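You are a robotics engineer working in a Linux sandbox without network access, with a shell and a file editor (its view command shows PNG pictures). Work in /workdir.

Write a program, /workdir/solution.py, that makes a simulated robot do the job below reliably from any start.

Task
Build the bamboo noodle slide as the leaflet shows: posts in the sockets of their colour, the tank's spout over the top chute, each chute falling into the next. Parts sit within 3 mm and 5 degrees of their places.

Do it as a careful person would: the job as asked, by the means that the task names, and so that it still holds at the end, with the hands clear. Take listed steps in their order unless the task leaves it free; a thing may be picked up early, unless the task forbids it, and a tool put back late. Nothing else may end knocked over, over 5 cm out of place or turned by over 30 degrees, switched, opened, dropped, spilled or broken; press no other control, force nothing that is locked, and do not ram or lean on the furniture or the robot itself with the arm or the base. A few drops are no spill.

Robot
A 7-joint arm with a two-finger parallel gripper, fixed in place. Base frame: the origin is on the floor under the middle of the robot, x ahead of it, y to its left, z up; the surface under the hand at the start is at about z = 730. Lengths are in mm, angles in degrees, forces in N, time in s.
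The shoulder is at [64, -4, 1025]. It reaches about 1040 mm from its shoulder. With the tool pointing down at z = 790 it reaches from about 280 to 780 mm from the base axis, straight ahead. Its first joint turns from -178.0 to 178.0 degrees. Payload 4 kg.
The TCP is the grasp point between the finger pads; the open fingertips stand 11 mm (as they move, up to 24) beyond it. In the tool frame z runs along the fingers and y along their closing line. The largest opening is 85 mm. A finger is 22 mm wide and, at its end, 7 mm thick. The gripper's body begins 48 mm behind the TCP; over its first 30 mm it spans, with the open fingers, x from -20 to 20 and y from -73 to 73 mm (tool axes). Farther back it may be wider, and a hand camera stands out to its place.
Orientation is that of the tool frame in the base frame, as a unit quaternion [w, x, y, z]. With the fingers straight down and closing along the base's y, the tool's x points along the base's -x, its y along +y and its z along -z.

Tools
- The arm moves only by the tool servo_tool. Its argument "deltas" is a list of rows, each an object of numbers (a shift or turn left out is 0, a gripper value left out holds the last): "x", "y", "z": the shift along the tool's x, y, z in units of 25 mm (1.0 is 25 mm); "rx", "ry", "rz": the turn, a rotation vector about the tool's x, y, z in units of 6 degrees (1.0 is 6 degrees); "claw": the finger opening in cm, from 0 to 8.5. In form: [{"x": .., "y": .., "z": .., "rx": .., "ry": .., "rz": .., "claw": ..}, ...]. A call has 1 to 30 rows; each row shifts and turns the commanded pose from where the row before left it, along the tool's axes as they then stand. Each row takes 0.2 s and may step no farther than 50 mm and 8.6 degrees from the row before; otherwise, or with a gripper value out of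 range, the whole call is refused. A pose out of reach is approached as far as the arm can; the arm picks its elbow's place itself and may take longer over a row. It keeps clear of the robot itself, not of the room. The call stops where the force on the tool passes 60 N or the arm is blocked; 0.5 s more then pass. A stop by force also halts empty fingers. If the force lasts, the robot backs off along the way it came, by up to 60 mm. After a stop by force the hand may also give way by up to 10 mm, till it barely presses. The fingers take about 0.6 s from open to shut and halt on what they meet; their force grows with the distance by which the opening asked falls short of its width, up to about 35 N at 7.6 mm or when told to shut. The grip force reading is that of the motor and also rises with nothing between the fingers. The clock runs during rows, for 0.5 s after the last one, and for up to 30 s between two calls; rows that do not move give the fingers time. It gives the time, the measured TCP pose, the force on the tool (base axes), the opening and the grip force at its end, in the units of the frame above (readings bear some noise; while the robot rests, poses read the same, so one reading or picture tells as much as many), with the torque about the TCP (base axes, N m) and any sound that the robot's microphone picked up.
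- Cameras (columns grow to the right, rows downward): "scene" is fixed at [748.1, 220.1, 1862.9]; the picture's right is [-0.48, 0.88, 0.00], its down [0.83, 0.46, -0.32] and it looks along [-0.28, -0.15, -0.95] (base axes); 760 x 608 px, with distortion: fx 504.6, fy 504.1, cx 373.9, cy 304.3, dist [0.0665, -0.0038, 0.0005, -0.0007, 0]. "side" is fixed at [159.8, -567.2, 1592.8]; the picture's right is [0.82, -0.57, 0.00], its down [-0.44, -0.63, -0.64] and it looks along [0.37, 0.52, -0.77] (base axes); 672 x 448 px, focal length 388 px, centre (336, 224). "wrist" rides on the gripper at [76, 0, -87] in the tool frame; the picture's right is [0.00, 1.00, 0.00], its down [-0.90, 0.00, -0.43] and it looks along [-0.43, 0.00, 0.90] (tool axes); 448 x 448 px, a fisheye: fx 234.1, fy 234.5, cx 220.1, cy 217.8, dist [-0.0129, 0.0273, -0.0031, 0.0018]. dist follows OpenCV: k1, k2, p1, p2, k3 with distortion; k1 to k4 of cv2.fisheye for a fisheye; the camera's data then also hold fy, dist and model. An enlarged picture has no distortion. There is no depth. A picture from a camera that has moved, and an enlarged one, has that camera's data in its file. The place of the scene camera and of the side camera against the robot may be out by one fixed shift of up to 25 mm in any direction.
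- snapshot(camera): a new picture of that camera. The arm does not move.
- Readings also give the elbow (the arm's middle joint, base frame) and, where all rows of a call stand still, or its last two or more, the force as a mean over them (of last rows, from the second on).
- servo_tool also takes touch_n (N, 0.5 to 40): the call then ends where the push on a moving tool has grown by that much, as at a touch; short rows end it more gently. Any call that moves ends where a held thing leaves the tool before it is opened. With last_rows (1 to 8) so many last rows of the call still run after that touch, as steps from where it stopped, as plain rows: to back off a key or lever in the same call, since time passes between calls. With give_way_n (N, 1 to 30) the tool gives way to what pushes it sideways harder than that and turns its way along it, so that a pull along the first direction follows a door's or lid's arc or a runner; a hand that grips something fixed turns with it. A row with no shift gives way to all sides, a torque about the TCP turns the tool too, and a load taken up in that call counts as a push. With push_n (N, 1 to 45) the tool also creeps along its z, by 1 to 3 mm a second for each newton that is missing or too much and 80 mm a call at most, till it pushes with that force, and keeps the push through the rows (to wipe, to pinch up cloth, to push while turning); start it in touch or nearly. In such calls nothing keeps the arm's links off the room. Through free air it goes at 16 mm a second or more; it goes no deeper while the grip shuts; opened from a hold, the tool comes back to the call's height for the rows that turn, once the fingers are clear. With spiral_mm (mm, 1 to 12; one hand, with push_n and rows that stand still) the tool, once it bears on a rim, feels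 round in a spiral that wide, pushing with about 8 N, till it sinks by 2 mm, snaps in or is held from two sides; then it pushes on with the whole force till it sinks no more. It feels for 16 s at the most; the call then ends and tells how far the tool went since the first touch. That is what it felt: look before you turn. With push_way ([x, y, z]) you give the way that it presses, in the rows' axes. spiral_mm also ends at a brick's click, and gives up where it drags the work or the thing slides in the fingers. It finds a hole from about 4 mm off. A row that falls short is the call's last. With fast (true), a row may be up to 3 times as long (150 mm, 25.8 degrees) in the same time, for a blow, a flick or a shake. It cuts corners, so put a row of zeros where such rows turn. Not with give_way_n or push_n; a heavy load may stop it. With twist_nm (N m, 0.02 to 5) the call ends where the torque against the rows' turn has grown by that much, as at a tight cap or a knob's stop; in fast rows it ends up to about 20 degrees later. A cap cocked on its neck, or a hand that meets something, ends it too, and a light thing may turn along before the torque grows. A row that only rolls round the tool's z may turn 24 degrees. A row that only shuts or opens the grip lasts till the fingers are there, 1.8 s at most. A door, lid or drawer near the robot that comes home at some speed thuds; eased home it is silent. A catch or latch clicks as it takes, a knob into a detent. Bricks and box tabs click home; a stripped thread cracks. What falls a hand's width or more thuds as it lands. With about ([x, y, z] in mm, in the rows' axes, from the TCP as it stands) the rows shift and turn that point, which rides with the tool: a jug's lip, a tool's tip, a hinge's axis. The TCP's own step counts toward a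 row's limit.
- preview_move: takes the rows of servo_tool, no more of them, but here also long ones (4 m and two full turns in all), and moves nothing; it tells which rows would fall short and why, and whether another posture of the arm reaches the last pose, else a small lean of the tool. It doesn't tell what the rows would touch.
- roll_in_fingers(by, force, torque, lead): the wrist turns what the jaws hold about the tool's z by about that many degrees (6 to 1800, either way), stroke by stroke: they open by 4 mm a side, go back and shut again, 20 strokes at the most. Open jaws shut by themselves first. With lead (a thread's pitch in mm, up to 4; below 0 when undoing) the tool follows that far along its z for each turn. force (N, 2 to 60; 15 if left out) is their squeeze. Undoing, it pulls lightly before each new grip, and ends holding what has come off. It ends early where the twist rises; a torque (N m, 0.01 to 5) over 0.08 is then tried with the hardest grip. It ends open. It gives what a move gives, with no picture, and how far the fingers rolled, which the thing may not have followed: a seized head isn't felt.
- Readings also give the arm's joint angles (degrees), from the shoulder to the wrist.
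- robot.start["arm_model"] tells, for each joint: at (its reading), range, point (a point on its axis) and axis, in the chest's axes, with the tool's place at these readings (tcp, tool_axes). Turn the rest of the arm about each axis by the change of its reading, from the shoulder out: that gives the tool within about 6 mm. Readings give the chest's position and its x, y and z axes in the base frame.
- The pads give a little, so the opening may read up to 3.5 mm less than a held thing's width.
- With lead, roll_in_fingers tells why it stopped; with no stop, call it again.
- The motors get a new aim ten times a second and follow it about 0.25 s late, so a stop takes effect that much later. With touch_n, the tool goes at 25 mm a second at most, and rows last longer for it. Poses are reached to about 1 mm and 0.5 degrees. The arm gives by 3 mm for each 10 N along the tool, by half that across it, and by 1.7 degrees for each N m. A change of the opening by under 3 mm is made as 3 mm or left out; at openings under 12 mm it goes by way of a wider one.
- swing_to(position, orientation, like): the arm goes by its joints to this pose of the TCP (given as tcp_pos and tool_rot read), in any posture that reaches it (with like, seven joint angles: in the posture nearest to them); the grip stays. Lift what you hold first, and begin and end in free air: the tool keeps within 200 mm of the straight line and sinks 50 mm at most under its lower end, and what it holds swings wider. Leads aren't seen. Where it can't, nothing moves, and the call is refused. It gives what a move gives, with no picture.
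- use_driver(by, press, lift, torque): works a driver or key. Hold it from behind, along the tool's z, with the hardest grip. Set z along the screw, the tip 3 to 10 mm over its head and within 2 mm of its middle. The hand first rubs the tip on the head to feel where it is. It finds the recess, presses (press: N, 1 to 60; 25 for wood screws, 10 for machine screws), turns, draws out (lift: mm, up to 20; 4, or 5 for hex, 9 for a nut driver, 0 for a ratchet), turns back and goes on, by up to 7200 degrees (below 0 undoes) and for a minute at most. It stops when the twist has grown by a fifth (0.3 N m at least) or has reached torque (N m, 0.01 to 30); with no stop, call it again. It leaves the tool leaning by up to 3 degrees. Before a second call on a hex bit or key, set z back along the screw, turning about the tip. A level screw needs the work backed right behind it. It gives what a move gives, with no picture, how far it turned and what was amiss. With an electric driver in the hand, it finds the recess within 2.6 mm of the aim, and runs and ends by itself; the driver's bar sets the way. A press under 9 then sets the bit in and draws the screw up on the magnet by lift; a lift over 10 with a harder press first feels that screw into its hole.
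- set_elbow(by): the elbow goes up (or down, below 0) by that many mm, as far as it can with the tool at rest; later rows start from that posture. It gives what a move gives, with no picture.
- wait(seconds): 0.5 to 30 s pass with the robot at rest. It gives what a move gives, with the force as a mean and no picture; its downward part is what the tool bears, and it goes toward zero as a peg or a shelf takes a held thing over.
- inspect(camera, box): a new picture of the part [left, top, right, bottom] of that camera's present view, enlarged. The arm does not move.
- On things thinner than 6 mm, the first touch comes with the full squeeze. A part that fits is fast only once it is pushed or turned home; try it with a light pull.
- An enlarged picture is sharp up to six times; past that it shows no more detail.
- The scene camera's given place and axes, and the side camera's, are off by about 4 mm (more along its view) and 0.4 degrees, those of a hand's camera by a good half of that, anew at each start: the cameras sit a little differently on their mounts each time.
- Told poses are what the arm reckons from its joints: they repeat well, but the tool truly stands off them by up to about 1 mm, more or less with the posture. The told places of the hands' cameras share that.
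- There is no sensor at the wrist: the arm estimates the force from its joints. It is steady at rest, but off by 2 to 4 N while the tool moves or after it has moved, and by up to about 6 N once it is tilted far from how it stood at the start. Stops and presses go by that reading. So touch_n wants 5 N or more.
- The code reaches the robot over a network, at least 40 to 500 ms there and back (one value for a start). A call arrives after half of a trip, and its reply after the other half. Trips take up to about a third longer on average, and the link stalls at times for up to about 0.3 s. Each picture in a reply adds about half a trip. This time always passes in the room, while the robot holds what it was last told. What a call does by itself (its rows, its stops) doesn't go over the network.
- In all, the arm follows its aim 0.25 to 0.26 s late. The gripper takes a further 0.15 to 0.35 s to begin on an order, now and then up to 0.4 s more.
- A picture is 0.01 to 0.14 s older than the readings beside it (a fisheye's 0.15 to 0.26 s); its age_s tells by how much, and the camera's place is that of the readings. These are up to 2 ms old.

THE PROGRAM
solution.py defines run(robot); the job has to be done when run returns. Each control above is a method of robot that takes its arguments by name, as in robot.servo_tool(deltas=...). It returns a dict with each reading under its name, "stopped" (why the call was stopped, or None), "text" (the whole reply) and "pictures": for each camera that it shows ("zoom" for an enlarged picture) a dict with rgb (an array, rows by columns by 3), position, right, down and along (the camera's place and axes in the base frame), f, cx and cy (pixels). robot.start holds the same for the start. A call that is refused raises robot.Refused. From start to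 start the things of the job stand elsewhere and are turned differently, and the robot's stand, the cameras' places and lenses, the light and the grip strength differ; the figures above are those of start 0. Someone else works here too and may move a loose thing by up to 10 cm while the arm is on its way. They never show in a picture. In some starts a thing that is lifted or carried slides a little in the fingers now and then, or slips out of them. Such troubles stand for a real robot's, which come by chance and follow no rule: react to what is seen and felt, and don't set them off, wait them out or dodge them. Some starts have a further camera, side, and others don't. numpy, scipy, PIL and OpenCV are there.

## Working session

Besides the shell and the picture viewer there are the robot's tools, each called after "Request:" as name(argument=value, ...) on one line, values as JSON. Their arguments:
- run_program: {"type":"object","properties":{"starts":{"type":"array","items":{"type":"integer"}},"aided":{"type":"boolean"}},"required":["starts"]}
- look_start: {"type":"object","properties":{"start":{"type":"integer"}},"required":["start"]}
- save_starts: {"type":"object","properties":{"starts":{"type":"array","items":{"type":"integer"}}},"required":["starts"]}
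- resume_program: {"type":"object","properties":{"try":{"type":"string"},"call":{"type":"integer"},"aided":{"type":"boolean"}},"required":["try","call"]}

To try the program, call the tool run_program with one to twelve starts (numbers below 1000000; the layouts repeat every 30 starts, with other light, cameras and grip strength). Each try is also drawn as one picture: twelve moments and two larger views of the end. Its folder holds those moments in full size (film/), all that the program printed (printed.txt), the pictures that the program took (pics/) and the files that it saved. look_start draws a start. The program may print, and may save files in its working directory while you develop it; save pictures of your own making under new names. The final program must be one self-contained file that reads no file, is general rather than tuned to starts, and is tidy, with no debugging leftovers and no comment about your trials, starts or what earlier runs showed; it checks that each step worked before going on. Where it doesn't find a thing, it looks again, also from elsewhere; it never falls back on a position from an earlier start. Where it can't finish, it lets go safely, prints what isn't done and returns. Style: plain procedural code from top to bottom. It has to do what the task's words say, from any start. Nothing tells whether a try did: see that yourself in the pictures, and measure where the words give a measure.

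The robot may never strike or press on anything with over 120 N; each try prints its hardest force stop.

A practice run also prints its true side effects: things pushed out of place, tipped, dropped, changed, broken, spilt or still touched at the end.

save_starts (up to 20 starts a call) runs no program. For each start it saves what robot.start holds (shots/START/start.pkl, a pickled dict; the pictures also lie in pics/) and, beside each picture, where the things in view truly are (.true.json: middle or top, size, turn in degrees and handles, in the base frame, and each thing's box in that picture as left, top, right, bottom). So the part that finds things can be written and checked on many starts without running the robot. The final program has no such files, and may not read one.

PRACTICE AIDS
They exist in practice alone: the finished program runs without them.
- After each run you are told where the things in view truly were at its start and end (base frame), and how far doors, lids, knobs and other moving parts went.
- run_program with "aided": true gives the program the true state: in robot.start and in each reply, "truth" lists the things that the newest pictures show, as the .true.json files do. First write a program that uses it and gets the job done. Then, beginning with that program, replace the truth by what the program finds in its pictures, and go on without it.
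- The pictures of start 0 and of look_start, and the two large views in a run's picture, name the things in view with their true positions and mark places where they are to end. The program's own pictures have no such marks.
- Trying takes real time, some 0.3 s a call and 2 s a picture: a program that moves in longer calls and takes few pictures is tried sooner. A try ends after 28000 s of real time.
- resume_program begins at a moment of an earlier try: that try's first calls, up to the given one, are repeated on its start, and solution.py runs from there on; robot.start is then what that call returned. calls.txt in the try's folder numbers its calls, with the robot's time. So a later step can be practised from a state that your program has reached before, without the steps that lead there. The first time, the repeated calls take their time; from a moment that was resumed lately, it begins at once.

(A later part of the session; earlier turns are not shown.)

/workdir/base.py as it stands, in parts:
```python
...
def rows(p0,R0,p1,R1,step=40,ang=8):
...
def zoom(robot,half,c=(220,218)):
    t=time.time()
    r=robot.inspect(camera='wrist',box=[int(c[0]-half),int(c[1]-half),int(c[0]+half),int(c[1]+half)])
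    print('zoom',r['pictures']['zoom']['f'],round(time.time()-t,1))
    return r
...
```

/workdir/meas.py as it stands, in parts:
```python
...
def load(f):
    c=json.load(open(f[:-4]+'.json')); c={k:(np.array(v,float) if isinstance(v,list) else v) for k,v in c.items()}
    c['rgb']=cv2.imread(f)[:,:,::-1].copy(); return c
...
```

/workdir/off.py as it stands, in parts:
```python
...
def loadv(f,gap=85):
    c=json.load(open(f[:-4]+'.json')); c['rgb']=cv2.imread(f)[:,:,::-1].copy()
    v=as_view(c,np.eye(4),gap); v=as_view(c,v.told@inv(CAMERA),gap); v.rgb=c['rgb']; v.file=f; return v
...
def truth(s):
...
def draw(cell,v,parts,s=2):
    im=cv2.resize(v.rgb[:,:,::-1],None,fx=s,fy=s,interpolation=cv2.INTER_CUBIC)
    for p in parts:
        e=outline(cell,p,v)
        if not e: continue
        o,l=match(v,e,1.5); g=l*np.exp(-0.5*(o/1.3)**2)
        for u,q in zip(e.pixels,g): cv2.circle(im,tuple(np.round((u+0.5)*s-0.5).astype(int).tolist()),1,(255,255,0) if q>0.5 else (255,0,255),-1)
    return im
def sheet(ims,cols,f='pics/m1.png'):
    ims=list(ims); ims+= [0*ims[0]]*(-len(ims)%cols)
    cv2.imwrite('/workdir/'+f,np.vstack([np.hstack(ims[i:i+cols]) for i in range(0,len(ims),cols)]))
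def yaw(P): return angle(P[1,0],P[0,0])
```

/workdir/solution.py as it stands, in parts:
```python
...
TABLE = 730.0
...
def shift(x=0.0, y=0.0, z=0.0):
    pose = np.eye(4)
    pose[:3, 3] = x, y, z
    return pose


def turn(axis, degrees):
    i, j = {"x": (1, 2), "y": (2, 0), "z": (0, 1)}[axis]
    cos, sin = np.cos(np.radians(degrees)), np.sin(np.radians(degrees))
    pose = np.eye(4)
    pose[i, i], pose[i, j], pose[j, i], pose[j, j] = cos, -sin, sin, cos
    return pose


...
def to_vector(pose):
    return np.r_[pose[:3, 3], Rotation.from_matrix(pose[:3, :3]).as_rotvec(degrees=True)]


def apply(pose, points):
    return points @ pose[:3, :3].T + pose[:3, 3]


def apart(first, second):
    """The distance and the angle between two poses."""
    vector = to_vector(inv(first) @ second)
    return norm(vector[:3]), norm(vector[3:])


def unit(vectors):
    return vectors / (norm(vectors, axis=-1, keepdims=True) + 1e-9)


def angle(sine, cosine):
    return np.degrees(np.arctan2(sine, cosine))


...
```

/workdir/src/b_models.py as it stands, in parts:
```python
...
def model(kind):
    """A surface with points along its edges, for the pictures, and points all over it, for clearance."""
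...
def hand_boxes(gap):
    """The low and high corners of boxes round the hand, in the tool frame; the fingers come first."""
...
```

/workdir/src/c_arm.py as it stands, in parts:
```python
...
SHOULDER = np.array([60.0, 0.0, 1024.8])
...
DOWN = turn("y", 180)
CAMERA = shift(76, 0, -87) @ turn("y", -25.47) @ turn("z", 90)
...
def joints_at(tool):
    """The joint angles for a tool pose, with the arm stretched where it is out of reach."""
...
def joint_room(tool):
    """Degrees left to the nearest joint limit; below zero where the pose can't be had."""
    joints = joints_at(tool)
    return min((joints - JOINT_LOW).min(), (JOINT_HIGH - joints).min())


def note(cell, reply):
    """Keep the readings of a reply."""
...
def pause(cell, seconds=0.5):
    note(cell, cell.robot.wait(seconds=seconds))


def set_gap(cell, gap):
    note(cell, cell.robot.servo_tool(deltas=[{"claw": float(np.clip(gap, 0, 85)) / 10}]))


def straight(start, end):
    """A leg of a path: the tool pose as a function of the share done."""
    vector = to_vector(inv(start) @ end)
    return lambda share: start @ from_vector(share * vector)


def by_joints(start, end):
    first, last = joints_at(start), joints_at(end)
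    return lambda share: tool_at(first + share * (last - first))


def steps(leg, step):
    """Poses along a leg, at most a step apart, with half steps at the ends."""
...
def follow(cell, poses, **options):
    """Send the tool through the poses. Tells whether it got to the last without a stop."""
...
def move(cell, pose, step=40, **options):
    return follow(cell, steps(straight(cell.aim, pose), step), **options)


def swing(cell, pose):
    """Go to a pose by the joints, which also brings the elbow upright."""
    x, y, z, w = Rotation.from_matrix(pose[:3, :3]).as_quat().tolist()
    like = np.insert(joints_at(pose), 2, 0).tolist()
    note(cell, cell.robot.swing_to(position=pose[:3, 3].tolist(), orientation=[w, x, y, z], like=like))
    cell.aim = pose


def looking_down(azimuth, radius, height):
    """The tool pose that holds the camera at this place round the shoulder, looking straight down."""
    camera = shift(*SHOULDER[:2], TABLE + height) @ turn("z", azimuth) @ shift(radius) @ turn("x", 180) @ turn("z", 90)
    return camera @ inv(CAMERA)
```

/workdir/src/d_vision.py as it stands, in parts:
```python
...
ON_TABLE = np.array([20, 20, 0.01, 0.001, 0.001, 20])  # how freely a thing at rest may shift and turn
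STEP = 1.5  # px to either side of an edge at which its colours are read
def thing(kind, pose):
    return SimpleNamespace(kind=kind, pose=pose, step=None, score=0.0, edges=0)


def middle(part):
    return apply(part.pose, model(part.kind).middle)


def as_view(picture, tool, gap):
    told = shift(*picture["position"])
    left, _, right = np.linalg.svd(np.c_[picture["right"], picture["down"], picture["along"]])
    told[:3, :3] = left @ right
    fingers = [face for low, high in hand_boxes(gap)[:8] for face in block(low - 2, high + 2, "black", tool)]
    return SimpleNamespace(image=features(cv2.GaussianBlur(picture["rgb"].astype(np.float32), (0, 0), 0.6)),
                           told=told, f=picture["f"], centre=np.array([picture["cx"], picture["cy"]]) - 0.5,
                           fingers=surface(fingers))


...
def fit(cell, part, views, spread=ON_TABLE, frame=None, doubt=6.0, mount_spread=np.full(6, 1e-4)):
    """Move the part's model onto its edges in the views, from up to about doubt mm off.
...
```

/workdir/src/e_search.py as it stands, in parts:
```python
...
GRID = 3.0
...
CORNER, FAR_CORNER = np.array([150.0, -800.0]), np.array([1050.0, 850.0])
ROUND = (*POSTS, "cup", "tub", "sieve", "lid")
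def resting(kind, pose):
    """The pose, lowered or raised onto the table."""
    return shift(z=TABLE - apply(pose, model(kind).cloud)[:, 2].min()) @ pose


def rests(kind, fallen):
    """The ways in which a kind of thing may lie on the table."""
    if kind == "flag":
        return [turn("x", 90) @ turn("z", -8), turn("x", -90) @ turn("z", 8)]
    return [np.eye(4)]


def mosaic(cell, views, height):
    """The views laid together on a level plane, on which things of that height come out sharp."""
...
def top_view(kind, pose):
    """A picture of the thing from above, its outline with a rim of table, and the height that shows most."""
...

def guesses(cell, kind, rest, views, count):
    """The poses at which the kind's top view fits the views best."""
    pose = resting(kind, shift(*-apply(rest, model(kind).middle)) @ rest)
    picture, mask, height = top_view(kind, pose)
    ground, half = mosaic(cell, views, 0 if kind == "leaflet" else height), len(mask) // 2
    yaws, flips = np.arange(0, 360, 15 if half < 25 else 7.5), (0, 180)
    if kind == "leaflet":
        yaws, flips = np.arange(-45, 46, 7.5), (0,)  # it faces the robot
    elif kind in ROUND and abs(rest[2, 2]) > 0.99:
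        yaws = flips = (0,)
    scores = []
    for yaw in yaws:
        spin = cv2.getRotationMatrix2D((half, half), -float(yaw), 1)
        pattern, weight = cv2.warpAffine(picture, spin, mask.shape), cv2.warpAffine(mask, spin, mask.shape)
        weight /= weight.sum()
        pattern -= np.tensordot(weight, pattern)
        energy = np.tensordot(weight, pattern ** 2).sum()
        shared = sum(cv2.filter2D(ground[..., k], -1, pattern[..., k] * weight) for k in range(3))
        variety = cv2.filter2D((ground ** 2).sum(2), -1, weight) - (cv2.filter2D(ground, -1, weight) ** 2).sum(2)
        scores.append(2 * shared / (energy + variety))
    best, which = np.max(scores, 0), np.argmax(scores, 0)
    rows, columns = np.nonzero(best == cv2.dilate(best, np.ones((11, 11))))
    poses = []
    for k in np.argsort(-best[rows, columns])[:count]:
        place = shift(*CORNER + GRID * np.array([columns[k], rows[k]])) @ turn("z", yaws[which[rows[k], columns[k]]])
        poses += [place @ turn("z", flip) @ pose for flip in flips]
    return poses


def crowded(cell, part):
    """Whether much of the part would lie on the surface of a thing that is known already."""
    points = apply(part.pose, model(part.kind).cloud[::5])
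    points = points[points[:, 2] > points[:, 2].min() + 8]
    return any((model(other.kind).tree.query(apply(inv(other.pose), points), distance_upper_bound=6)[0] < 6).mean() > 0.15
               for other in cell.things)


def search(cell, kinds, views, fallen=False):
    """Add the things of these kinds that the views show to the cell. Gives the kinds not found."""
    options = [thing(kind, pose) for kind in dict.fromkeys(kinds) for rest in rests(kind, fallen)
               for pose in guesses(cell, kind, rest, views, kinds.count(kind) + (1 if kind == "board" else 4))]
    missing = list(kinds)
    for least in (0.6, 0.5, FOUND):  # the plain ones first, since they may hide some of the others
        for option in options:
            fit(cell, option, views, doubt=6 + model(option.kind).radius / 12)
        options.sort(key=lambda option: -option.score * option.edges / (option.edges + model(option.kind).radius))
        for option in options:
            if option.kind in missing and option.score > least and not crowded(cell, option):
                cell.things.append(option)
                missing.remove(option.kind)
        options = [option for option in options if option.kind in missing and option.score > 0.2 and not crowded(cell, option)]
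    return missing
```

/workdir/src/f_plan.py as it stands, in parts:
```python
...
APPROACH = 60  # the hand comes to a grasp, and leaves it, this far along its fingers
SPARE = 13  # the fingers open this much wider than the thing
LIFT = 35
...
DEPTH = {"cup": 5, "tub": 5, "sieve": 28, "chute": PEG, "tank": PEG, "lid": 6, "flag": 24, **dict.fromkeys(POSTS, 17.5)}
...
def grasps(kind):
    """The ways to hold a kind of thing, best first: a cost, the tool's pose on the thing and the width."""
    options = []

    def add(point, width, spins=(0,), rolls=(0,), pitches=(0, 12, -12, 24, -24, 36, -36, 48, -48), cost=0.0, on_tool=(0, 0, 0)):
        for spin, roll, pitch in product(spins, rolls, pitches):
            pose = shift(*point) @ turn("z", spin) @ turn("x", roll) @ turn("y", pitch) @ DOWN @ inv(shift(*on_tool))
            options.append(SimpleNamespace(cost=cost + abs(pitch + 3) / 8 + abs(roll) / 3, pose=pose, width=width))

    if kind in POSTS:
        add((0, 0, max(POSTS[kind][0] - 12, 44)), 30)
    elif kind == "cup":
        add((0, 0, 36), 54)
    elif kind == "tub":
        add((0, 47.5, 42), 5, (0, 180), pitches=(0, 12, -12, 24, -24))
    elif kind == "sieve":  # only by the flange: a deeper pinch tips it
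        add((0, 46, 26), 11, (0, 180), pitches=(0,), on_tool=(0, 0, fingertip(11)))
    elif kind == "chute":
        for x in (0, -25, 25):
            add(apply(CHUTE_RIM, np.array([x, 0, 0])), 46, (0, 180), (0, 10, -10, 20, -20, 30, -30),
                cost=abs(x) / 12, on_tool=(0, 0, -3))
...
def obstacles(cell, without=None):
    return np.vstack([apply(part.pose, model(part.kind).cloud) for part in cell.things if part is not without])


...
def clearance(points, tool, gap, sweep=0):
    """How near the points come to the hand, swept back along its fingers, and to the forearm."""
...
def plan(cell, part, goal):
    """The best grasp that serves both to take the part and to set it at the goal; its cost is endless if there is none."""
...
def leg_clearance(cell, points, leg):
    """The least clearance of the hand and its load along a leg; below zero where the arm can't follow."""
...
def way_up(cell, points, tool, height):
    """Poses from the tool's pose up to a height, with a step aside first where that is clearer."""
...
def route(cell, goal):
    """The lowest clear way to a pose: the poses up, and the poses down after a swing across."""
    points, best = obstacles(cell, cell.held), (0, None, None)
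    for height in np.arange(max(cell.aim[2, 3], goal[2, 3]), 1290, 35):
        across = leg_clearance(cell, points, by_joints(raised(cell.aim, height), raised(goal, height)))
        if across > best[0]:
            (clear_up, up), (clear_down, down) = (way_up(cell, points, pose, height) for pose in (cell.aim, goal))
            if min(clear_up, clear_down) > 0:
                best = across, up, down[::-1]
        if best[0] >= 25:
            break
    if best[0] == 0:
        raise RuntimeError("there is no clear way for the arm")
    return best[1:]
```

```bash
cd /workdir; python - <<'E'
import re
p='src/d_vision.py'; s=open(p).read()
s=s.replace("hand_boxes(gap)[:8] for face","hand_boxes(gap)[:9] for face")
open(p,'w').write(s)
E
cat > src/g_look.py <<'E'
# ---------------------------------------------------------------- going and looking

SURVEY = [(azimuth, 430) for azimuth in (-60, -32, -2, 30, 62)] + [(azimuth, 690) for azimuth in (48, 25, 3, -19, -41)]
SURVEY_HEIGHT = 520
THERE = 0.25  # the least score of a thing that hasn't moved


def go(cell, pose, step=40):
    """Move straight through free air."""
    if max(apart(cell.aim, pose)) > 0.2 and not move(cell, pose, step):
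        raise RuntimeError("the hand met something")


def cross(cell, pose):
    """Go by the joints, in pieces short enough for the arm to swing."""
    leg, pieces = by_joints(cell.aim, pose), 1 + int(abs(joints_at(pose) - joints_at(cell.aim))[:3].max() / 55)
    for share in np.arange(1, pieces + 1) / pieces:
        try:
            swing(cell, leg(share))
        except cell.robot.Refused:
            if not follow(cell, steps(by_joints(cell.aim, leg(share)), 40)):
                raise RuntimeError("the hand met something")


def go_over(cell, goal):
    """Go up and across to above the goal. Gives the poses that lead down to it."""
    up, down = route(cell, goal)
    for pose in up:
        go(cell, pose)
    cross(cell, down[0])
    return down[1:]


def travel(cell, goal):
    for pose in go_over(cell, goal):
        go(cell, pose)


def look(cell, points=None):
    """A view of the hand camera, enlarged about the points or else as wide as it goes."""
    pause(cell)
    lens, centre, half = cell.robot.start["pictures"]["wrist"], np.full(2, 224), 160
    if points is not None:
        local = apply(inv(cell.tool @ CAMERA), points)
        pixels = unit(local[:, :2]) * np.arctan2(norm(local[:, :2], axis=1), local[:, 2])[:, None] * lens["f"]
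        half = np.clip(np.ptp(pixels, axis=0).max() / 2 + 15, 45, 130)
        centre = np.clip((pixels.min(0) + pixels.max(0)) / 2 + [lens["cx"], lens["cy"]], 50 + half, 398 - half)
    box = np.r_[centre - half, centre + half].round().astype(int).tolist()
    return as_view(cell.robot.inspect(camera="wrist", box=box)["pictures"]["zoom"], cell.tool, cell.gap)


def freedom(part, shifts, turns):
    """Spreads for a fit in the part's own axes; a round part gains nothing by spinning."""
    return np.array([shifts] * 3 + [turns, turns, 0.001 if part.kind in ROUND else turns])


def refit(cell, part, views, doubt=6.0):
    """Fit a thing that rests on the table or on other things."""
    if part.step is None and apply(part.pose, model(part.kind).cloud)[:, 2].min() < TABLE + 3:
        spins = part.kind not in ROUND or part.pose[2, 2] < 0.9
        return fit(cell, part, views, ON_TABLE * [1, 1, 1, 1, 1, 1 if spins else 1e-4], doubt=doubt)
    return fit(cell, part, views, freedom(part, 2, 2), part.pose @ shift(*model(part.kind).middle), doubt)


def calibrate(cell):
    """Find how the camera sits on its mount, from views of the board with the hand turned round."""
    centre, views = middle(cell.board), []
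    azimuth = angle(centre[1], centre[0] - SHOULDER[0])
    for height, rolls in (280, (-120, 0, 120)), (110, (120, 0, -120)):
        for roll in rolls:
            pose = shift(*centre[:2], TABLE + BOARD_TOP + height) @ turn("z", azimuth + 180 + roll) @ DOWN
            leg = by_joints(cell.aim, pose)
            if leg_clearance(cell, obstacles(cell), leg) > 25 and apart(cell.aim, pose)[0] < 250:
                cross(cell, pose)
            elif joint_room(pose) > 0 and clearance(obstacles(cell), pose, cell.gap) > 25:
                travel(cell, pose)
            else:
                continue
            views.append(look(cell, apply(cell.board.pose, model("board").cloud)))
    for doubt in 8, 3:
        fit(cell, cell.board, views, doubt=doubt, mount_spread=np.array([3, 3, 3, 0.4, 0.4, 0.4]))


def survey_views(cell, spots):
    """Views straight down on the table from high above everything."""
    poses = [looking_down(*spot, SURVEY_HEIGHT) for spot in spots]
    height = max(poses[0][2, 3], cell.aim[2, 3])
    for pose in way_up(cell, obstacles(cell), cell.aim, height)[1] if cell.things else [shift(z=height - cell.aim[2, 3]) @ cell.aim]:
        go(cell, pose)
    set_gap(cell, 85)
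    views = []
    for pose in poses:
        cross(cell, pose)
        views.append(look(cell, apply(pose @ CAMERA, np.array([[-225, -225, 520], [225, 225, 520]]))))
    return views


def survey(cell):
    """Look the whole table over: keep what is still where it was, and search for the rest."""
    views = []
    for spots in SURVEY, [(azimuth + 11, radius + 50) for azimuth, radius in SURVEY]:
        views += survey_views(cell, spots)
        if not cell.board:
            if search(cell, ["board"], views):
                continue
            cell.board = cell.things[0]
            calibrate(cell)
        loose = [part for part in cell.things if part.step is None and part is not cell.board]
        gone = [part for part in loose if refit(cell, part, views) < FOUND]
        cell.things = [part for part in cell.things if not any(part is other for other in gone)]
        missing = ["leaflet"] + [step.kind for step in STEPS]
        for part in cell.things:
            if part is not cell.board:
                missing.remove(part.kind)
        if not search(cell, missing, views):
            return
    if not cell.board:
        raise RuntimeError("the board isn't to be seen")
E
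cat > src/h_task.py <<'E'
# ---------------------------------------------------------------- taking and placing

def leaflet_steps():
    """The parts in the leaflet's order: kind, pose on the board, and the numbers of the steps they rest on."""
    listed = []

    def add(kind, pose, on=()):
        listed.append(SimpleNamespace(kind=kind, pose=shift(z=BOARD_TOP) @ pose, on=on))
        return len(listed) - 1

    for ring in CUP_RINGS:
        add("cup", shift(*ring))
    add("sieve", shift(*TUB_RING, 14), [add("tub", shift(*TUB_RING))])
    for colour in "red", "yellow", "blue":
        if colour == "blue":
            tank_post = add("white", shift(*POSTS["white"][1][0]))
        height, (high, low) = POSTS[colour][0], np.array(POSTS[colour][1])
        posts = [add(colour, shift(*socket)) for socket in (high, low)]
        add("chute", shift(*(high + low) / 2, height) @ turn("z", angle(*(low - high)[::-1])), posts)
    tank = shift(*POSTS["white"][1][0], POSTS["white"][0])
    add("lid", tank @ shift(z=54), [add("tank", tank, [tank_post])])
    add("flag", shift(*FLAG_SOCKET) @ turn("z", -90))
    return listed


STEPS = leaflet_steps()
TRIES = 6


def points_of(part):
    return apply(part.pose, model(part.kind).cloud[::3])


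def placed(cell, number):
    return next((part for part in cell.things if part.step == number), None)


def check_around(cell, place):
    """Make sure in a wide view that the loose things near a place are where they were."""
    view = look(cell)
    for part in cell.things:
        if part.step is None and part is not cell.held and norm((points_of(part) - place)[:, :2], axis=1).min() < 180:
            before = part.pose
            score, part.pose = refit(cell, part, [view]), before
            if score < THERE and part.edges > 30:
                raise RuntimeError(f"the {part.kind} isn't where it was")


def sight_held(cell, views):
    """Fit the part in the fingers."""
    part = cell.held
    part.pose = cell.tool @ cell.grip
    by_wall = part.kind in ("tub", "sieve")
    spread = np.array([5, 1.5, 5, 5, 5, 1] if by_wall else [5, 0.4, 5, 1, 5, 1])
    if fit(cell, part, views, spread, cell.tool, doubt=8) < THERE:
        raise RuntimeError(f"the {part.kind} isn't seen in the fingers")
    cell.grip = inv(cell.tool) @ part.pose


def check_grip(cell, width):
    if cell.gap < width / 2:
        cell.held = None
        raise RuntimeError("the fingers are empty")


def close_in(cell, part, grasp):
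    """From the hover pose: look at the part, go down over it and shut the fingers."""
    if refit(cell, part, [look(cell, points_of(part))], doubt=8) < FOUND:
        raise RuntimeError(f"the {part.kind} isn't where it was")
    tool = part.pose @ grasp.pose
    go(cell, tool @ shift(z=-30), 15)
    pause(cell)
    if not move(cell, tool, 5, touch_n=8):
        raise RuntimeError(f"the hand met something at the {part.kind}")
    set_gap(cell, 0)
    if abs(cell.gap - grasp.width) > 4:
        raise RuntimeError(f"the grip on the {part.kind} is wrong")


def take(cell, job):
    part, grasp = job.part, job.grasp
    part.pose = job.take @ inv(grasp.pose)
    set_gap(cell, grasp.width + SPARE)
    down = go_over(cell, job.take @ shift(z=-APPROACH))
    check_around(cell, middle(part))
    for pose in down:
        go(cell, pose)
    close_in(cell, part, grasp)
    cell.held, cell.grip, cell.width, part.step = part, inv(cell.tool) @ part.pose, grasp.width, None
    go(cell, shift(z=LIFT) @ cell.aim, 12)
    check_grip(cell, grasp.width)
    sight_held(cell, [look(cell, apply(cell.tool @ cell.grip, model(part.kind).cloud))])


def sight_seat(cell, step, views):
    """The pose that a step's part is to have, by the board or by the parts that are to carry it."""
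    board = cell.board.pose
    seat = board @ step.pose
    if not step.on:
        score = fit(cell, cell.board, views, np.array([3, 3, 1, 0.15, 0.15, 1]), shift(*seat[:3, 3]))
        seat, cell.board.pose = cell.board.pose @ step.pose, board
        if score < THERE:
            raise RuntimeError("the board isn't where it was")
        return seat
    ends, offsets = [], []
    for number in step.on:
        support = placed(cell, number)
        support.pose = board @ STEPS[number].pose
        top = apply(support.pose, np.array([0, 0, model(support.kind).high[2]]))
        if fit(cell, support, views, np.array([3, 3, 1, 0.3, 0.3, 2 if support.kind == "tank" else 0.001]), shift(*top)) < THERE:
            raise RuntimeError(f"the {support.kind} isn't in its place")
        ends.append(top)
        offsets.append(apply(support.pose, np.array([0, 0, model(support.kind).high[2]])) - top)
    run, change = ends[-1] - ends[0], offsets[-1] - offsets[0]
    return shift(*np.mean(offsets, 0)) @ seat @ turn("z", angle(np.cross(run, change)[2], run @ run + 1e-9))


def vantage(cell, tool):
    """A clear pose beside this one, from which the camera sees past the held part."""
    points, side = obstacles(cell, cell.held), unit(tool[:3, 1] * [1, 1, 0])
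    poses = [shift(*side * offset) @ tool for offset in (50, -50, 30, -30, 0)]
    return max(poses, key=lambda pose: min(leg_clearance(cell, points, straight(pose, tool)), 8) + min(joint_room(pose), 3))


def lower(cell, goal, depth):
    """Bring the held part down to the goal by touch. Gives how far above it the part stops."""
    tool = goal @ inv(cell.grip)
    go(cell, shift(z=cell.aim[2, 3] - tool[2, 3]) @ tool, 15)
    go(cell, shift(z=depth + 12) @ tool, 10)
    pause(cell)
    move(cell, shift(z=-2) @ tool, 3, touch_n=12)
    return cell.tool[2, 3] - tool[2, 3]


def release(cell):
    part = cell.held
    part.pose = cell.tool @ cell.grip
    set_gap(cell, cell.gap + SPARE)
    cell.held = None
    go(cell, cell.aim @ shift(z=-APPROACH), 15)


def misfit(part, seat):
    """How far a part is from its seat, as a share of what is allowed."""
    offset = inv(seat) @ part.pose
    tilt = angle(norm(offset[:2, 2]), offset[2, 2]) if part.kind in ROUND else apart(seat, part.pose)[1]
    centre = model(part.kind).middle * [0, 0, 1]
    return max(norm(apply(offset, centre) - centre) / 3, tilt / 5)


def put(cell, job, number):
    """Set the held part into the seat of a step, turned about the upright as the job has it."""
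    part, step, depth = cell.held, STEPS[number], DEPTH[cell.held.kind]
    goal = job.put @ inv(job.grasp.pose)
    spin = inv(cell.board.pose @ step.pose) @ goal
    travel(cell, vantage(cell, shift(z=depth + LIFT) @ goal @ inv(cell.grip)))
    for _ in range(3):
        check_grip(cell, cell.width)
        inside = apply(cell.tool @ cell.grip, model(part.kind).cloud)
        views = [look(cell, inside), look(cell, apply(goal, model(part.kind).cloud * [1.3, 1.3, 0]))]
        sight_held(cell, views)
        seat = sight_seat(cell, step, views)
        if lower(cell, seat @ spin, depth) < 2:
            break
        go(cell, shift(z=depth + LIFT) @ seat @ spin @ inv(cell.grip), 10)
        go(cell, vantage(cell, cell.aim))
    else:
        raise RuntimeError(f"the {part.kind} doesn't go in")
    release(cell)
    part.step = number
    if refit(cell, part, [look(cell, points_of(part))]) < THERE or misfit(part, seat @ spin) > 0.85:
        part.step = None
        raise RuntimeError(f"the {part.kind} doesn't sit right")


def do_step(cell, number):
    step = STEPS[number]
    goal = cell.board.pose @ step.pose
    jobs = [plan(cell, part, goal) for part in cell.things if part.kind == step.kind and part.step is None]
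    job = min(jobs, key=lambda job: job.cost)
    if job.cost == np.inf:
        raise RuntimeError("no grasp")
    take(cell, job)
    put(cell, job, number)


def run(robot):
    cell = SimpleNamespace(robot=robot, things=[], board=None, mount=np.eye(4), held=None)
    note(cell, robot.start)
    cell.aim = cell.tool
    survey(cell)
    for number in range(len(STEPS) - 1):
        do_step(cell, number)
E
python - <<'E'
p='/workdir/src/c_arm.py'; s=open(p).read()
s=s.replace('''    note(cell, cell.robot.wait(seconds=seconds))
''','''    """Let the arm come to rest, and go on from where it stands."""
    note(cell, cell.robot.wait(seconds=seconds))
    cell.aim = cell.tool
''')
open(p,'w').write(s)
p='/workdir/src/f_plan.py'; s=open(p).read()
s=s.replace('''    for height in np.arange(max(cell.aim[2, 3], goal[2, 3]), 1290, 35):
''','''    tops = [apply(part.pose, model(part.kind).cloud)[:, 2].max() for part in cell.things
            if part.step is None and part.kind != "leaflet" and part is not cell.held]
    drop = -apply(goal @ cell.grip, model(cell.held.kind).cloud)[:, 2].min() + goal[2, 3] if cell.held else 0
    for height in np.arange(max(cell.aim[2, 3], goal[2, 3], max(tops) + max(drop, 40) + 20), 1290, 35):
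''')
open(p,'w').write(s)
E
cat > src/dev_hooks.py <<'E'


# ---- development hooks
import time, pickle, sys, traceback
np.set_printoptions(precision=2, suppress=True, linewidth=200)
DEV = SimpleNamespace(quiet=0, looks=[], truth=None, calls=0, clock=0, t0=time.time(), cell=None)
_KIND={'noodle slide board':'board','short bamboo post':'red','medium bamboo post':'yellow','long bamboo post':'blue','tank bamboo post':'white','bamboo chute':'chute','bamboo water tank':'tank','tank lid':'lid','catch tub':'tub','bamboo sieve':'sieve','dipping cup':'cup'}
def log(*a): print(f'[{DEV.calls} {DEV.clock:.0f}s]', *a, flush=True)
def _state(cell):
    return dict(things=[(p.kind,p.pose,p.step) for p in cell.things], mount=cell.mount, tool=cell.tool, gap=cell.gap,
                held=next((i for i,p in enumerate(cell.things) if p is cell.held),None), grip=getattr(cell,'grip',None),
                extra={k:v for k,v in vars(cell).items() if k in ('width','table')}, calls=DEV.calls)
class _Robot:
    def __init__(s, r): s.r=r; s.start=r.start; s.Refused=r.Refused
    def __getattr__(s, n):
        f=getattr(s.r,n)
        def call(**k):
            DEV.calls+=1
            try: r=f(**k)
            except s.Refused as e:
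                log('REFUSED',n,e); raise
            DEV.clock=r.get('clock',DEV.clock) or DEV.clock
            if r.get('truth'): DEV.truth=r['truth']
            if r.get('stopped'): log('  stop',n,r['stopped'],r.get('force'),r.get('tcp_pos'))
            t=r.get('text','')
            for l in t.splitlines():
                if 'sound' in l.lower() or 'heard' in l.lower(): log('  SOUND',l)
            return r
        return call
def _wrap(name, before=None, after=None, quiet=False):
    f=globals()[name]
    def g(*a, **k):
        x=before(*a, **k) if before else None
        DEV.quiet+=quiet
        try: r=f(*a, **k)
        finally: DEV.quiet-=quiet
        if after: after(r, x, *a, **k)
        return r
    globals()[name]=g
def _after_fit(r, before, cell, part, views, *a, **k):
    if DEV.quiet: return
    c=shift(*apply(before,model(part.kind).middle))
    d=to_vector(inv(c)@part.pose@inv(before)@c)
    log(f'   fit {part.kind} {r:.2f} n{part.edges} d',d,'at',part.pose[:3,3])
def _after_look(r, x, cell, *a, **k):
    DEV.looks.append(_state(cell)); pickle.dump(DEV.looks,open('looks.pkl','wb'))
def _before_step(cell, number):
    log('==== STEP',number,STEPS[number].kind, f'real {time.time()-DEV.t0:.0f}')
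    pickle.dump(_state(cell),open(f'state{number:02d}.pkl','wb'))
def _after_survey(r,x,cell,*a,**k):
    log('mount',to_vector(cell.mount))
    for p in cell.things: log('  ',p.kind,p.step,round(p.score,2),p.pose[:3,3],round(angle(p.pose[1,0],p.pose[0,0])),round(p.pose[2,2],2))
def _before_take(cell,job):
    log('take',job.part.kind,job.part.pose[:3,3],'cost',round(job.cost,1),'tilt',round(np.degrees(np.arccos(-job.take[2,2]))),'joints',joints_at(job.take).round(0),joints_at(job.put).round(0))
_wrap('fit', lambda cell,part,*a,**k: part.pose, _after_fit)
_wrap('search', after=lambda r,x,*a,**k: log('search missing',r), quiet=True)
_wrap('look', after=_after_look)
_wrap('do_step', _before_step)
_wrap('survey', after=_after_survey)
_wrap('take', _before_take)
_wrap('close_in', after=lambda r,x,cell,part,grasp: log('  gripped',cell.gap,'off',to_vector(inv(part.pose@grasp.pose)@cell.tool),'j3',cell.elbow_turn))
_wrap('lower', after=lambda r,x,cell,goal,*a: log('  lowered',round(r,2),'off',to_vector(inv(goal)@cell.tool@cell.grip),'force',cell.force,'j3',cell.elbow_turn))
_wrap('misfit', after=lambda r,x,part,seat: log('  misfit',round(r,2),to_vector(inv(seat)@part.pose)))
_run=run
def run(robot):
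    try: _run(_Robot(robot))
    except Exception: traceback.print_exc(file=sys.stdout)
    log('END', f'real {time.time()-DEV.t0:.0f}')
E
cat > mk.sh <<'E'
#!/bin/bash
cd /workdir
python - "$@" <<'P'
import glob,sys
s=''.join(open(f).read() for f in sorted(glob.glob('src/[a-z]_*.py')))
s=s.rstrip('\n')+'\n'
for f in sys.argv[1:]: s+=open(f'src/dev_{f}.py').read()
open('solution.py','w').write(s)
compile(s,'solution.py','exec')
P
E
chmod +x mk.sh; for f in src/[a-g]_*.py; do python - $f <<'E'
import sys
s=open(sys.argv[1]).read().rstrip('\n')+'\n\n\n'; open(sys.argv[1],'w').write(s)
E
done; ./mk.sh hooks; cat > t_search.py <<'E'
from off import *
ALL=['leaflet']+[s.kind for s in STEPS]
for run in sys.argv[1:]:
    s=int(run.split('start')[1])
    V=[loadv(f) for f in sorted(glob.glob(f'{run}/pics/*zoom.png'))]
    cell=SimpleNamespace(mount=np.eye(4),things=[]); T=truth(s)
    t=time.time(); print(run,search(cell,['board'],V[:10]),time.time()-t)
    fit(cell,cell.things[0],V[10:14],doubt=8,mount_spread=np.array([4,4,4,.4,.4,.4]))
    t=time.time(); print(search(cell,ALL,V[:10]),time.time()-t)
    for p in cell.things:
        d=[o for o in T if o.kind==p.kind and norm(o.pose[:3,3]-p.pose[:3,3])<30]
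        print('  ',p.kind,round(p.score,2),p.edges,p.pose[:3,3], (p.pose[:3,3]-d[0].pose[:3,3],round((yaw(p.pose)-yaw(d[0].pose)+180)%360-180) if p.kind not in ROUND else '') if d else '??')
E
python t_search.py runs/012_start13 & python t_search.py runs/012_start7 > /tmp/a.txt; wait; cat /tmp/a.txt
```

```text
runs/012_start13 [] 8.74721074104309
['white'] 20.828063011169434
   board 0.77 6208 [468.25  29.38 730.  ] (array([ 0.25, -0.62,  0.  ]), 0)
   sieve 0.85 759 [ 520.07 -219.92  730.  ] (array([ 0.07,  0.08, -0.  ]), '')
   chute 0.85 929 [549.57 344.85 730.  ] (array([-0.43, -1.15, -0.  ]), 0)
   lid 0.81 460 [ 534.36 -349.69  730.  ] (array([ 0.36,  0.31, -0.  ]), '')
   chute 0.81 1006 [473.3  351.06 730.  ] (array([-0.7 , -1.94,  0.  ]), 0)
   red 0.77 603 [711.93 118.25 730.  ] (array([-0.07,  0.25,  0.  ]), '')
   chute 0.87 496 [791.65 327.09 730.  ] (array([ 0.65, -0.91, -0.  ]), 0)
   red 0.75 399 [561.75 523.5  730.  ] (array([-1.25, -0.5 , -0.  ]), '')
   tub 0.76 526 [ 383.97 -206.28  730.  ] (array([ 0.97, -0.28, -0.  ]), '')
   flag 0.76 455 [ 675.05 -337.56  735.94] ??
   blue 0.65 445 [370.54 474.39 730.  ] (array([-0.46, -0.61,  0.  ]), '')
   yellow 0.63 365 [335.54 276.29 730.  ] (array([-0.46, -0.71,  0.  ]), '')
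   cup 0.63 266 [ 669.78 -393.01  730.  ] ??
   tank 0.6 434 [ 358.9  -330.32  730.  ] (array([-0.11, -0.91, -0.  ]), 0)
   leaflet 0.88 339 [ 774.96 -164.6   730.  ] ??
   blue 0.57 514 [399.18 294.51 730.  ] (array([ 0.18, -0.49,  0.  ]), '')
   yellow 0.52 415 [333.63 330.5  730.  ] (array([-0.37, -0.5 ,  0.  ]), '')
   cup 0.55 209 [ 607.43 -491.16  730.  ] (array([0.43, 0.84, 0.  ]), '')
runs/012_start7 [] 8.250367403030396
[] 21.138019800186157
   board 0.76 6296 [525.57  25.51 730.  ] (array([ 0.57,  0.51, -0.  ]), 1)
   chute 0.88 988 [478.07 383.9  730.  ] (array([ 0.07, -2.1 ,  0.  ]), 0)
   chute 0.88 933 [555.7  361.25 730.  ] (array([-0.3 , -1.75,  0.  ]), 0)
   lid 0.85 388 [ 362.76 -344.15  730.  ] (array([-0.24, -0.15,  0.  ]), '')
   chute 0.89 680 [652.49 366.27 730.  ] (array([-1.51, -1.73,  0.  ]), 0)
   sieve 0.84 752 [ 527.02 -232.17  730.  ] (array([ 0.02, -0.17,  0.  ]), '')
   flag 0.8 430 [ 672.96 -311.73  735.94] ??
   blue 0.77 503 [729.99 225.04 730.  ] (array([-0.01,  0.04, -0.  ]), '')
   tub 0.74 572 [ 386.29 -234.12  730.  ] (array([ 0.29, -1.12, -0.  ]), '')
   red 0.69 386 [316.53 134.48 730.  ] (array([-0.47, -0.52,  0.  ]), '')
   yellow 0.69 511 [449.94 236.58 730.  ] (array([-0.06, -0.42,  0.  ]), '')
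   red 0.67 321 [300.16 218.71 730.  ] (array([ 0.16, -0.29,  0.  ]), '')
   blue 0.72 395 [407.34 523.87 730.  ] (array([-0.66, -0.13,  0.  ]), '')
   tank 0.61 413 [ 454.05 -418.05  730.  ] (array([-0.06,  0.46, -0.  ]), 0)
   leaflet 0.75 494 [ 734.5  -242.34  730.  ] ??
   white 0.64 293 [322.64 282.97 730.  ] (array([ 0.64, -0.03, -0.  ]), '')
   cup 0.56 381 [ 578.4  -377.11  730.  ] ??
   cup 0.56 340 [ 580.87 -474.61  730.  ] (array([-0.13,  0.39, -0.  ]), '')
   yellow 0.53 161 [357.92 228.13 730.  ] (array([-0.08,  0.13,  0.  ]), '')
```

```bash
cd /workdir; cat > t_w.py <<'E'
from off import *
run='runs/012_start13'
V=[loadv(f) for f in sorted(glob.glob(f'{run}/pics/*zoom.png'))][:10]
mount,found=pickle.load(open(run+'/found.pkl','rb')); cell=SimpleNamespace(mount=mount,things=[thing(k,P) for k,P in found if k!='white'])
w=[t for t in truth(13) if t.kind=='white'][0]; print(w.pose[:3,3])
for P in guesses(cell,'white',np.eye(4),V,5):
    p=thing('white',P); s=[round(fit(cell,p,V,doubt=15),2) for i in range(3)]; print(P[:2,3],p.pose[:2,3],s,p.edges,crowded(cell,p))
print(fit(cell,w,V),w.edges,w.pose[:3,3],crowded(cell,w))
sheet([draw(cell,V[i],[w]) for i in (3,4,5,6)],2)
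E
python t_w.py
```

```text
[396. 395. 730.]
[405. 280.] [398.69 293.89] [np.float64(0.27), np.float64(0.25), np.float64(0.29)] 425 True
[351. 457.] [353.13 462.95] [np.float64(0.15), np.float64(0.15), np.float64(0.15)] 407 True
[315. 349.] [324.84 335.79] [np.float64(0.08), np.float64(0.13), np.float64(0.13)] 358 True
[507. 247.] [513.06 245.26] [np.float64(0.06), np.float64(0.05), np.float64(0.05)] 492 False
[816. 187.] [821.24 193.22] [np.float64(0.04), np.float64(0.04), np.float64(0.04)] 426 False
0.672083161626318 579 [395.47 395.08 730.  ] False
```

View /workdir/pics/m1.png

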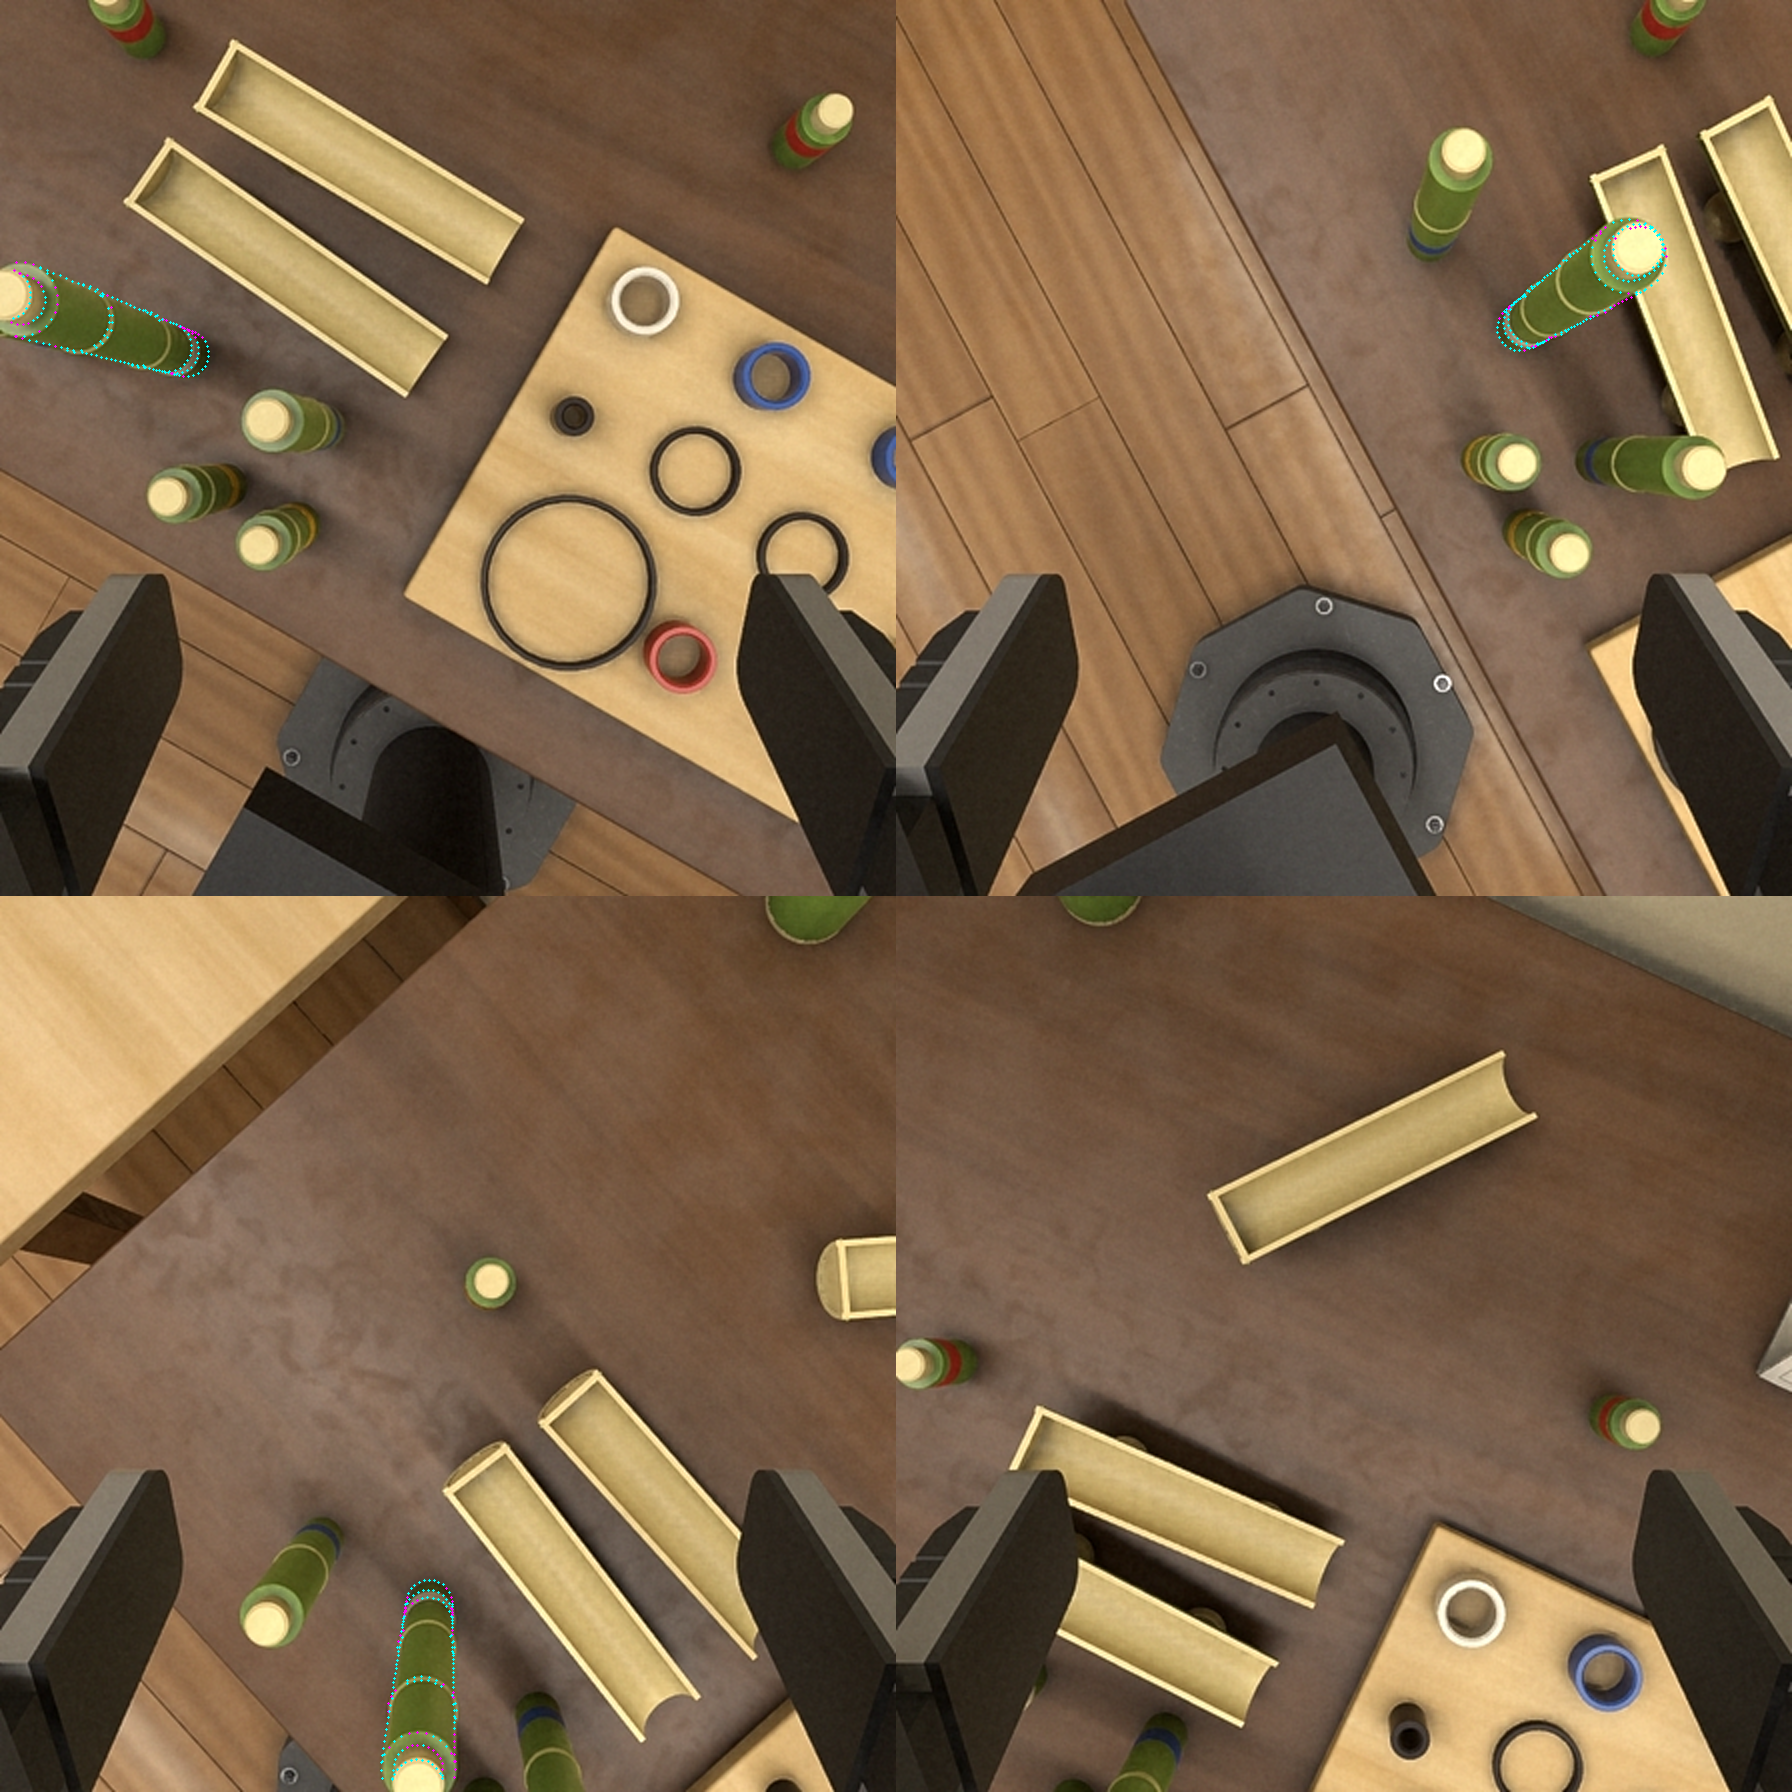

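```bash
cd /workdir; python - <<'E'
p='/workdir/src/e_search.py'; s=open(p).read()
old=s[s.index('    poses = []\n    for k in np.argsort(-best'):s.index('def crowded')]
new='''    options = []
    for k in np.argsort(-best[rows, columns]):
        place = shift(*CORNER + GRID * np.array([columns[k], rows[k]])) @ turn("z", yaws[which[rows[k], columns[k]]])
        if not crowded(cell, thing(kind, place @ pose)):
            options += [thing(kind, place @ turn("z", flip) @ pose) for flip in flips]
        if len(options) >= count * len(flips):
            break
    return options


'''
s=s.replace(old,new).replace('"""The poses at which the kind\'s top view fits the views best."""','"""Things of a kind at the free places where its top view fits the views best."""')
old=s[s.index('def search'):s.index('    missing = list(kinds)')]
new='''def search(cell, kinds, views, spare=3, fallen=False):
    """Add the things of these kinds that the views show to the cell. Gives the kinds not found."""
    options = [option for kind in dict.fromkeys(kinds) for rest in rests(kind, fallen)
               for option in guesses(cell, kind, rest, views, kinds.count(kind) + spare)]
'''
s=s.replace(old,new)
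open(p,'w').write(s)
p='/workdir/src/g_look.py'; s=open(p).read()
s=s.replace('if search(cell, ["board"], views):','if search(cell, ["board"], views, 1):')
s=s.replace('''        if not search(cell, missing, views):
            return
''','''        if not search(cell, search(cell, missing, views), views, 15):
            return
''')
open(p,'w').write(s)
E
cat > t_w.py <<'E'
from off import *
run='runs/012_start13'
V=[loadv(f) for f in sorted(glob.glob(f'{run}/pics/*zoom.png'))][:10]
mount,found=pickle.load(open(run+'/found.pkl','rb')); cell=SimpleNamespace(mount=mount,things=[thing(k,P) for k,P in found if k!='white'])
for p in guesses(cell,'white',np.eye(4),V,16):
    P=p.pose; s=[round(float(fit(cell,p,V,doubt=15)),2) for i in range(2)]; print(P[:2,3],p.pose[:2,3],s,p.edges,crowded(cell,p))
pic,mask,h=top_view('white',resting('white',np.eye(4))); print(h)
m=mosaic(cell,V,h); cv2.imwrite('pics/m1.png',cv2.resize(np.clip(np.exp(m[...,0]/0.6)-12,0,255).astype(np.uint8),None,fx=2,fy=2))
E
python t_w.py
```

```text
[315. 349.] [324.89 335.87] [0.08, 0.13] 363 True
[507. 247.] [509.81 245.41] [0.06, 0.05] 500 False
[816. 187.] [821.28 193.33] [0.04, 0.04] 428 False
[315. 307.] [318.55 306.26] [0.15, 0.16] 263 False
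[540. 397.] [545.4  403.04] [0.1, 0.1] 328 False
[ 327. -347.] [ 329.51 -343.5 ] [0.09, 0.09] 401 False
[723.  94.] [717.46  98.35] [0.08, 0.06] 360 False
[363. 256.] [362.81 262.84] [0.12, 0.14] 255 False
[ 600. -476.] [ 601.75 -480.58] [0.1, 0.1] 223 False
[789. 289.] [796.25 290.46] [0.08, 0.09] 265 False
[456. 253.] [457.2 257.3] [0.06, 0.06] 416 False
[549. 523.] [560.98 524.62] [0.18, 0.19] 207 True
[ 639. -413.] [ 639.11 -413.52] [0.05, 0.05] 322 False
[540. 457.] [539.51 457.47] [0.07, 0.06] 425 False
[726. 340.] [716.42 347.89] [0.09, 0.11] 223 False
[ 381. -155.] [ 378.72 -153.42] [0.06, 0.06] 244 False
211.80763587977572
```

```bash
cd /workdir; python - <<'E'
p='/workdir/src/e_search.py'; s=open(p).read()
old=s[s.index('def guesses'):s.index('    best, which = ')]
new='''def agreement(ground, picture, mask, yaw):
    """For each place on the ground, how well the picture fits there when turned by the yaw."""
    spin = cv2.getRotationMatrix2D((len(mask) // 2,) * 2, -float(yaw), 1)
    pattern, weight = cv2.warpAffine(picture, spin, mask.shape), cv2.warpAffine(mask, spin, mask.shape)
    weight /= weight.sum()
    pattern -= np.tensordot(weight, pattern)
    shared = sum(cv2.filter2D(ground[..., k], -1, pattern[..., k] * weight) for k in range(3))
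    variety = cv2.filter2D((ground ** 2).sum(2), -1, weight) - (cv2.filter2D(ground, -1, weight) ** 2).sum(2)
    return 2 * shared / (np.tensordot(weight, pattern ** 2).sum() + variety)


def guesses(cell, kind, rest, views, count):
    """Things of a kind at the free places where its top view fits the views best."""
    pose = resting(kind, shift(*-apply(rest, model(kind).middle)) @ rest)
    picture, mask, height = top_view(kind, pose)
    ground = mosaic(cell, views, 0 if kind == "leaflet" else height)
    yaws, flips = np.arange(0, 360, 15 if len(mask) < 50 else 7.5), (0, 180)
    if kind == "leaflet":
        yaws, flips = np.arange(-45, 46, 7.5), (0,)  # it faces the robot
    elif kind in ROUND and abs(rest[2, 2]) > 0.99:
        yaws = flips = (0,)
    scores = [agreement(ground, picture, mask, yaw) for yaw in yaws]
    if kind in POSTS and rest[2, 2] > 0.99:  # under its top, a post is green at every height
        picture, mask, _ = top_view(kind, resting(kind, DOWN))
        scores[0] += np.mean([agreement(mosaic(cell, views, z), picture, mask, 0)
                              for z in np.linspace(5, POSTS[kind][0] - 20, 4)], 0) * height / 80
'''
s=s.replace(old,new)
open(p,'w').write(s)
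E
cat > t_w.py <<'E'
from off import *
for s in (0,2,7,13):
  run=f'runs/012_start{s}'
  V=[loadv(f) for f in sorted(glob.glob(f'{run}/pics/*zoom.png'))][:10]
  mount,found=pickle.load(open(run+'/found.pkl','rb')); cell=SimpleNamespace(mount=mount,things=[thing(k,P) for k,P in found if k=='board'])
  for k in POSTS:
    t=time.time(); G=guesses(cell,k,np.eye(4),V,12); t=time.time()-t
    out=[]
    for o in truth(s):
        if o.kind==k:
            d=[norm(g.pose[:2,3]-o.pose[:2,3]) for g in G]; out.append((int(np.argmin(d)),round(min(d))))
    print(s,k,out,round(t,1))
E
python t_w.py
```

```text
0 red [(1, 1), (3, 0)] 1.1
0 yellow [(1, 3), (0, 0)] 1.1
0 blue [(0, 1), (1, 2)] 0.9
0 white [(0, 1)] 1.1
2 red [(0, 1), (2, 2)] 0.8
2 yellow [(4, 4), (0, 2)] 0.8
2 blue [(0, 1), (1, 1)] 0.7
2 white [(1, 4)] 0.7
7 red [(1, 1), (3, 1)] 0.8
7 yellow [(3, 2), (0, 1)] 0.9
7 blue [(0, 1), (3, 1)] 0.9
7 white [(0, 7)] 1.0
13 red [(1, 1), (0, 2)] 1.0
13 yellow [(4, 0), (1, 1)] 0.9
13 blue [(0, 4), (1, 0)] 0.7
13 white [(0, 3)] 0.9
```

```bash
cd /workdir; ./mk.sh hooks
```

```text
(no output)
```

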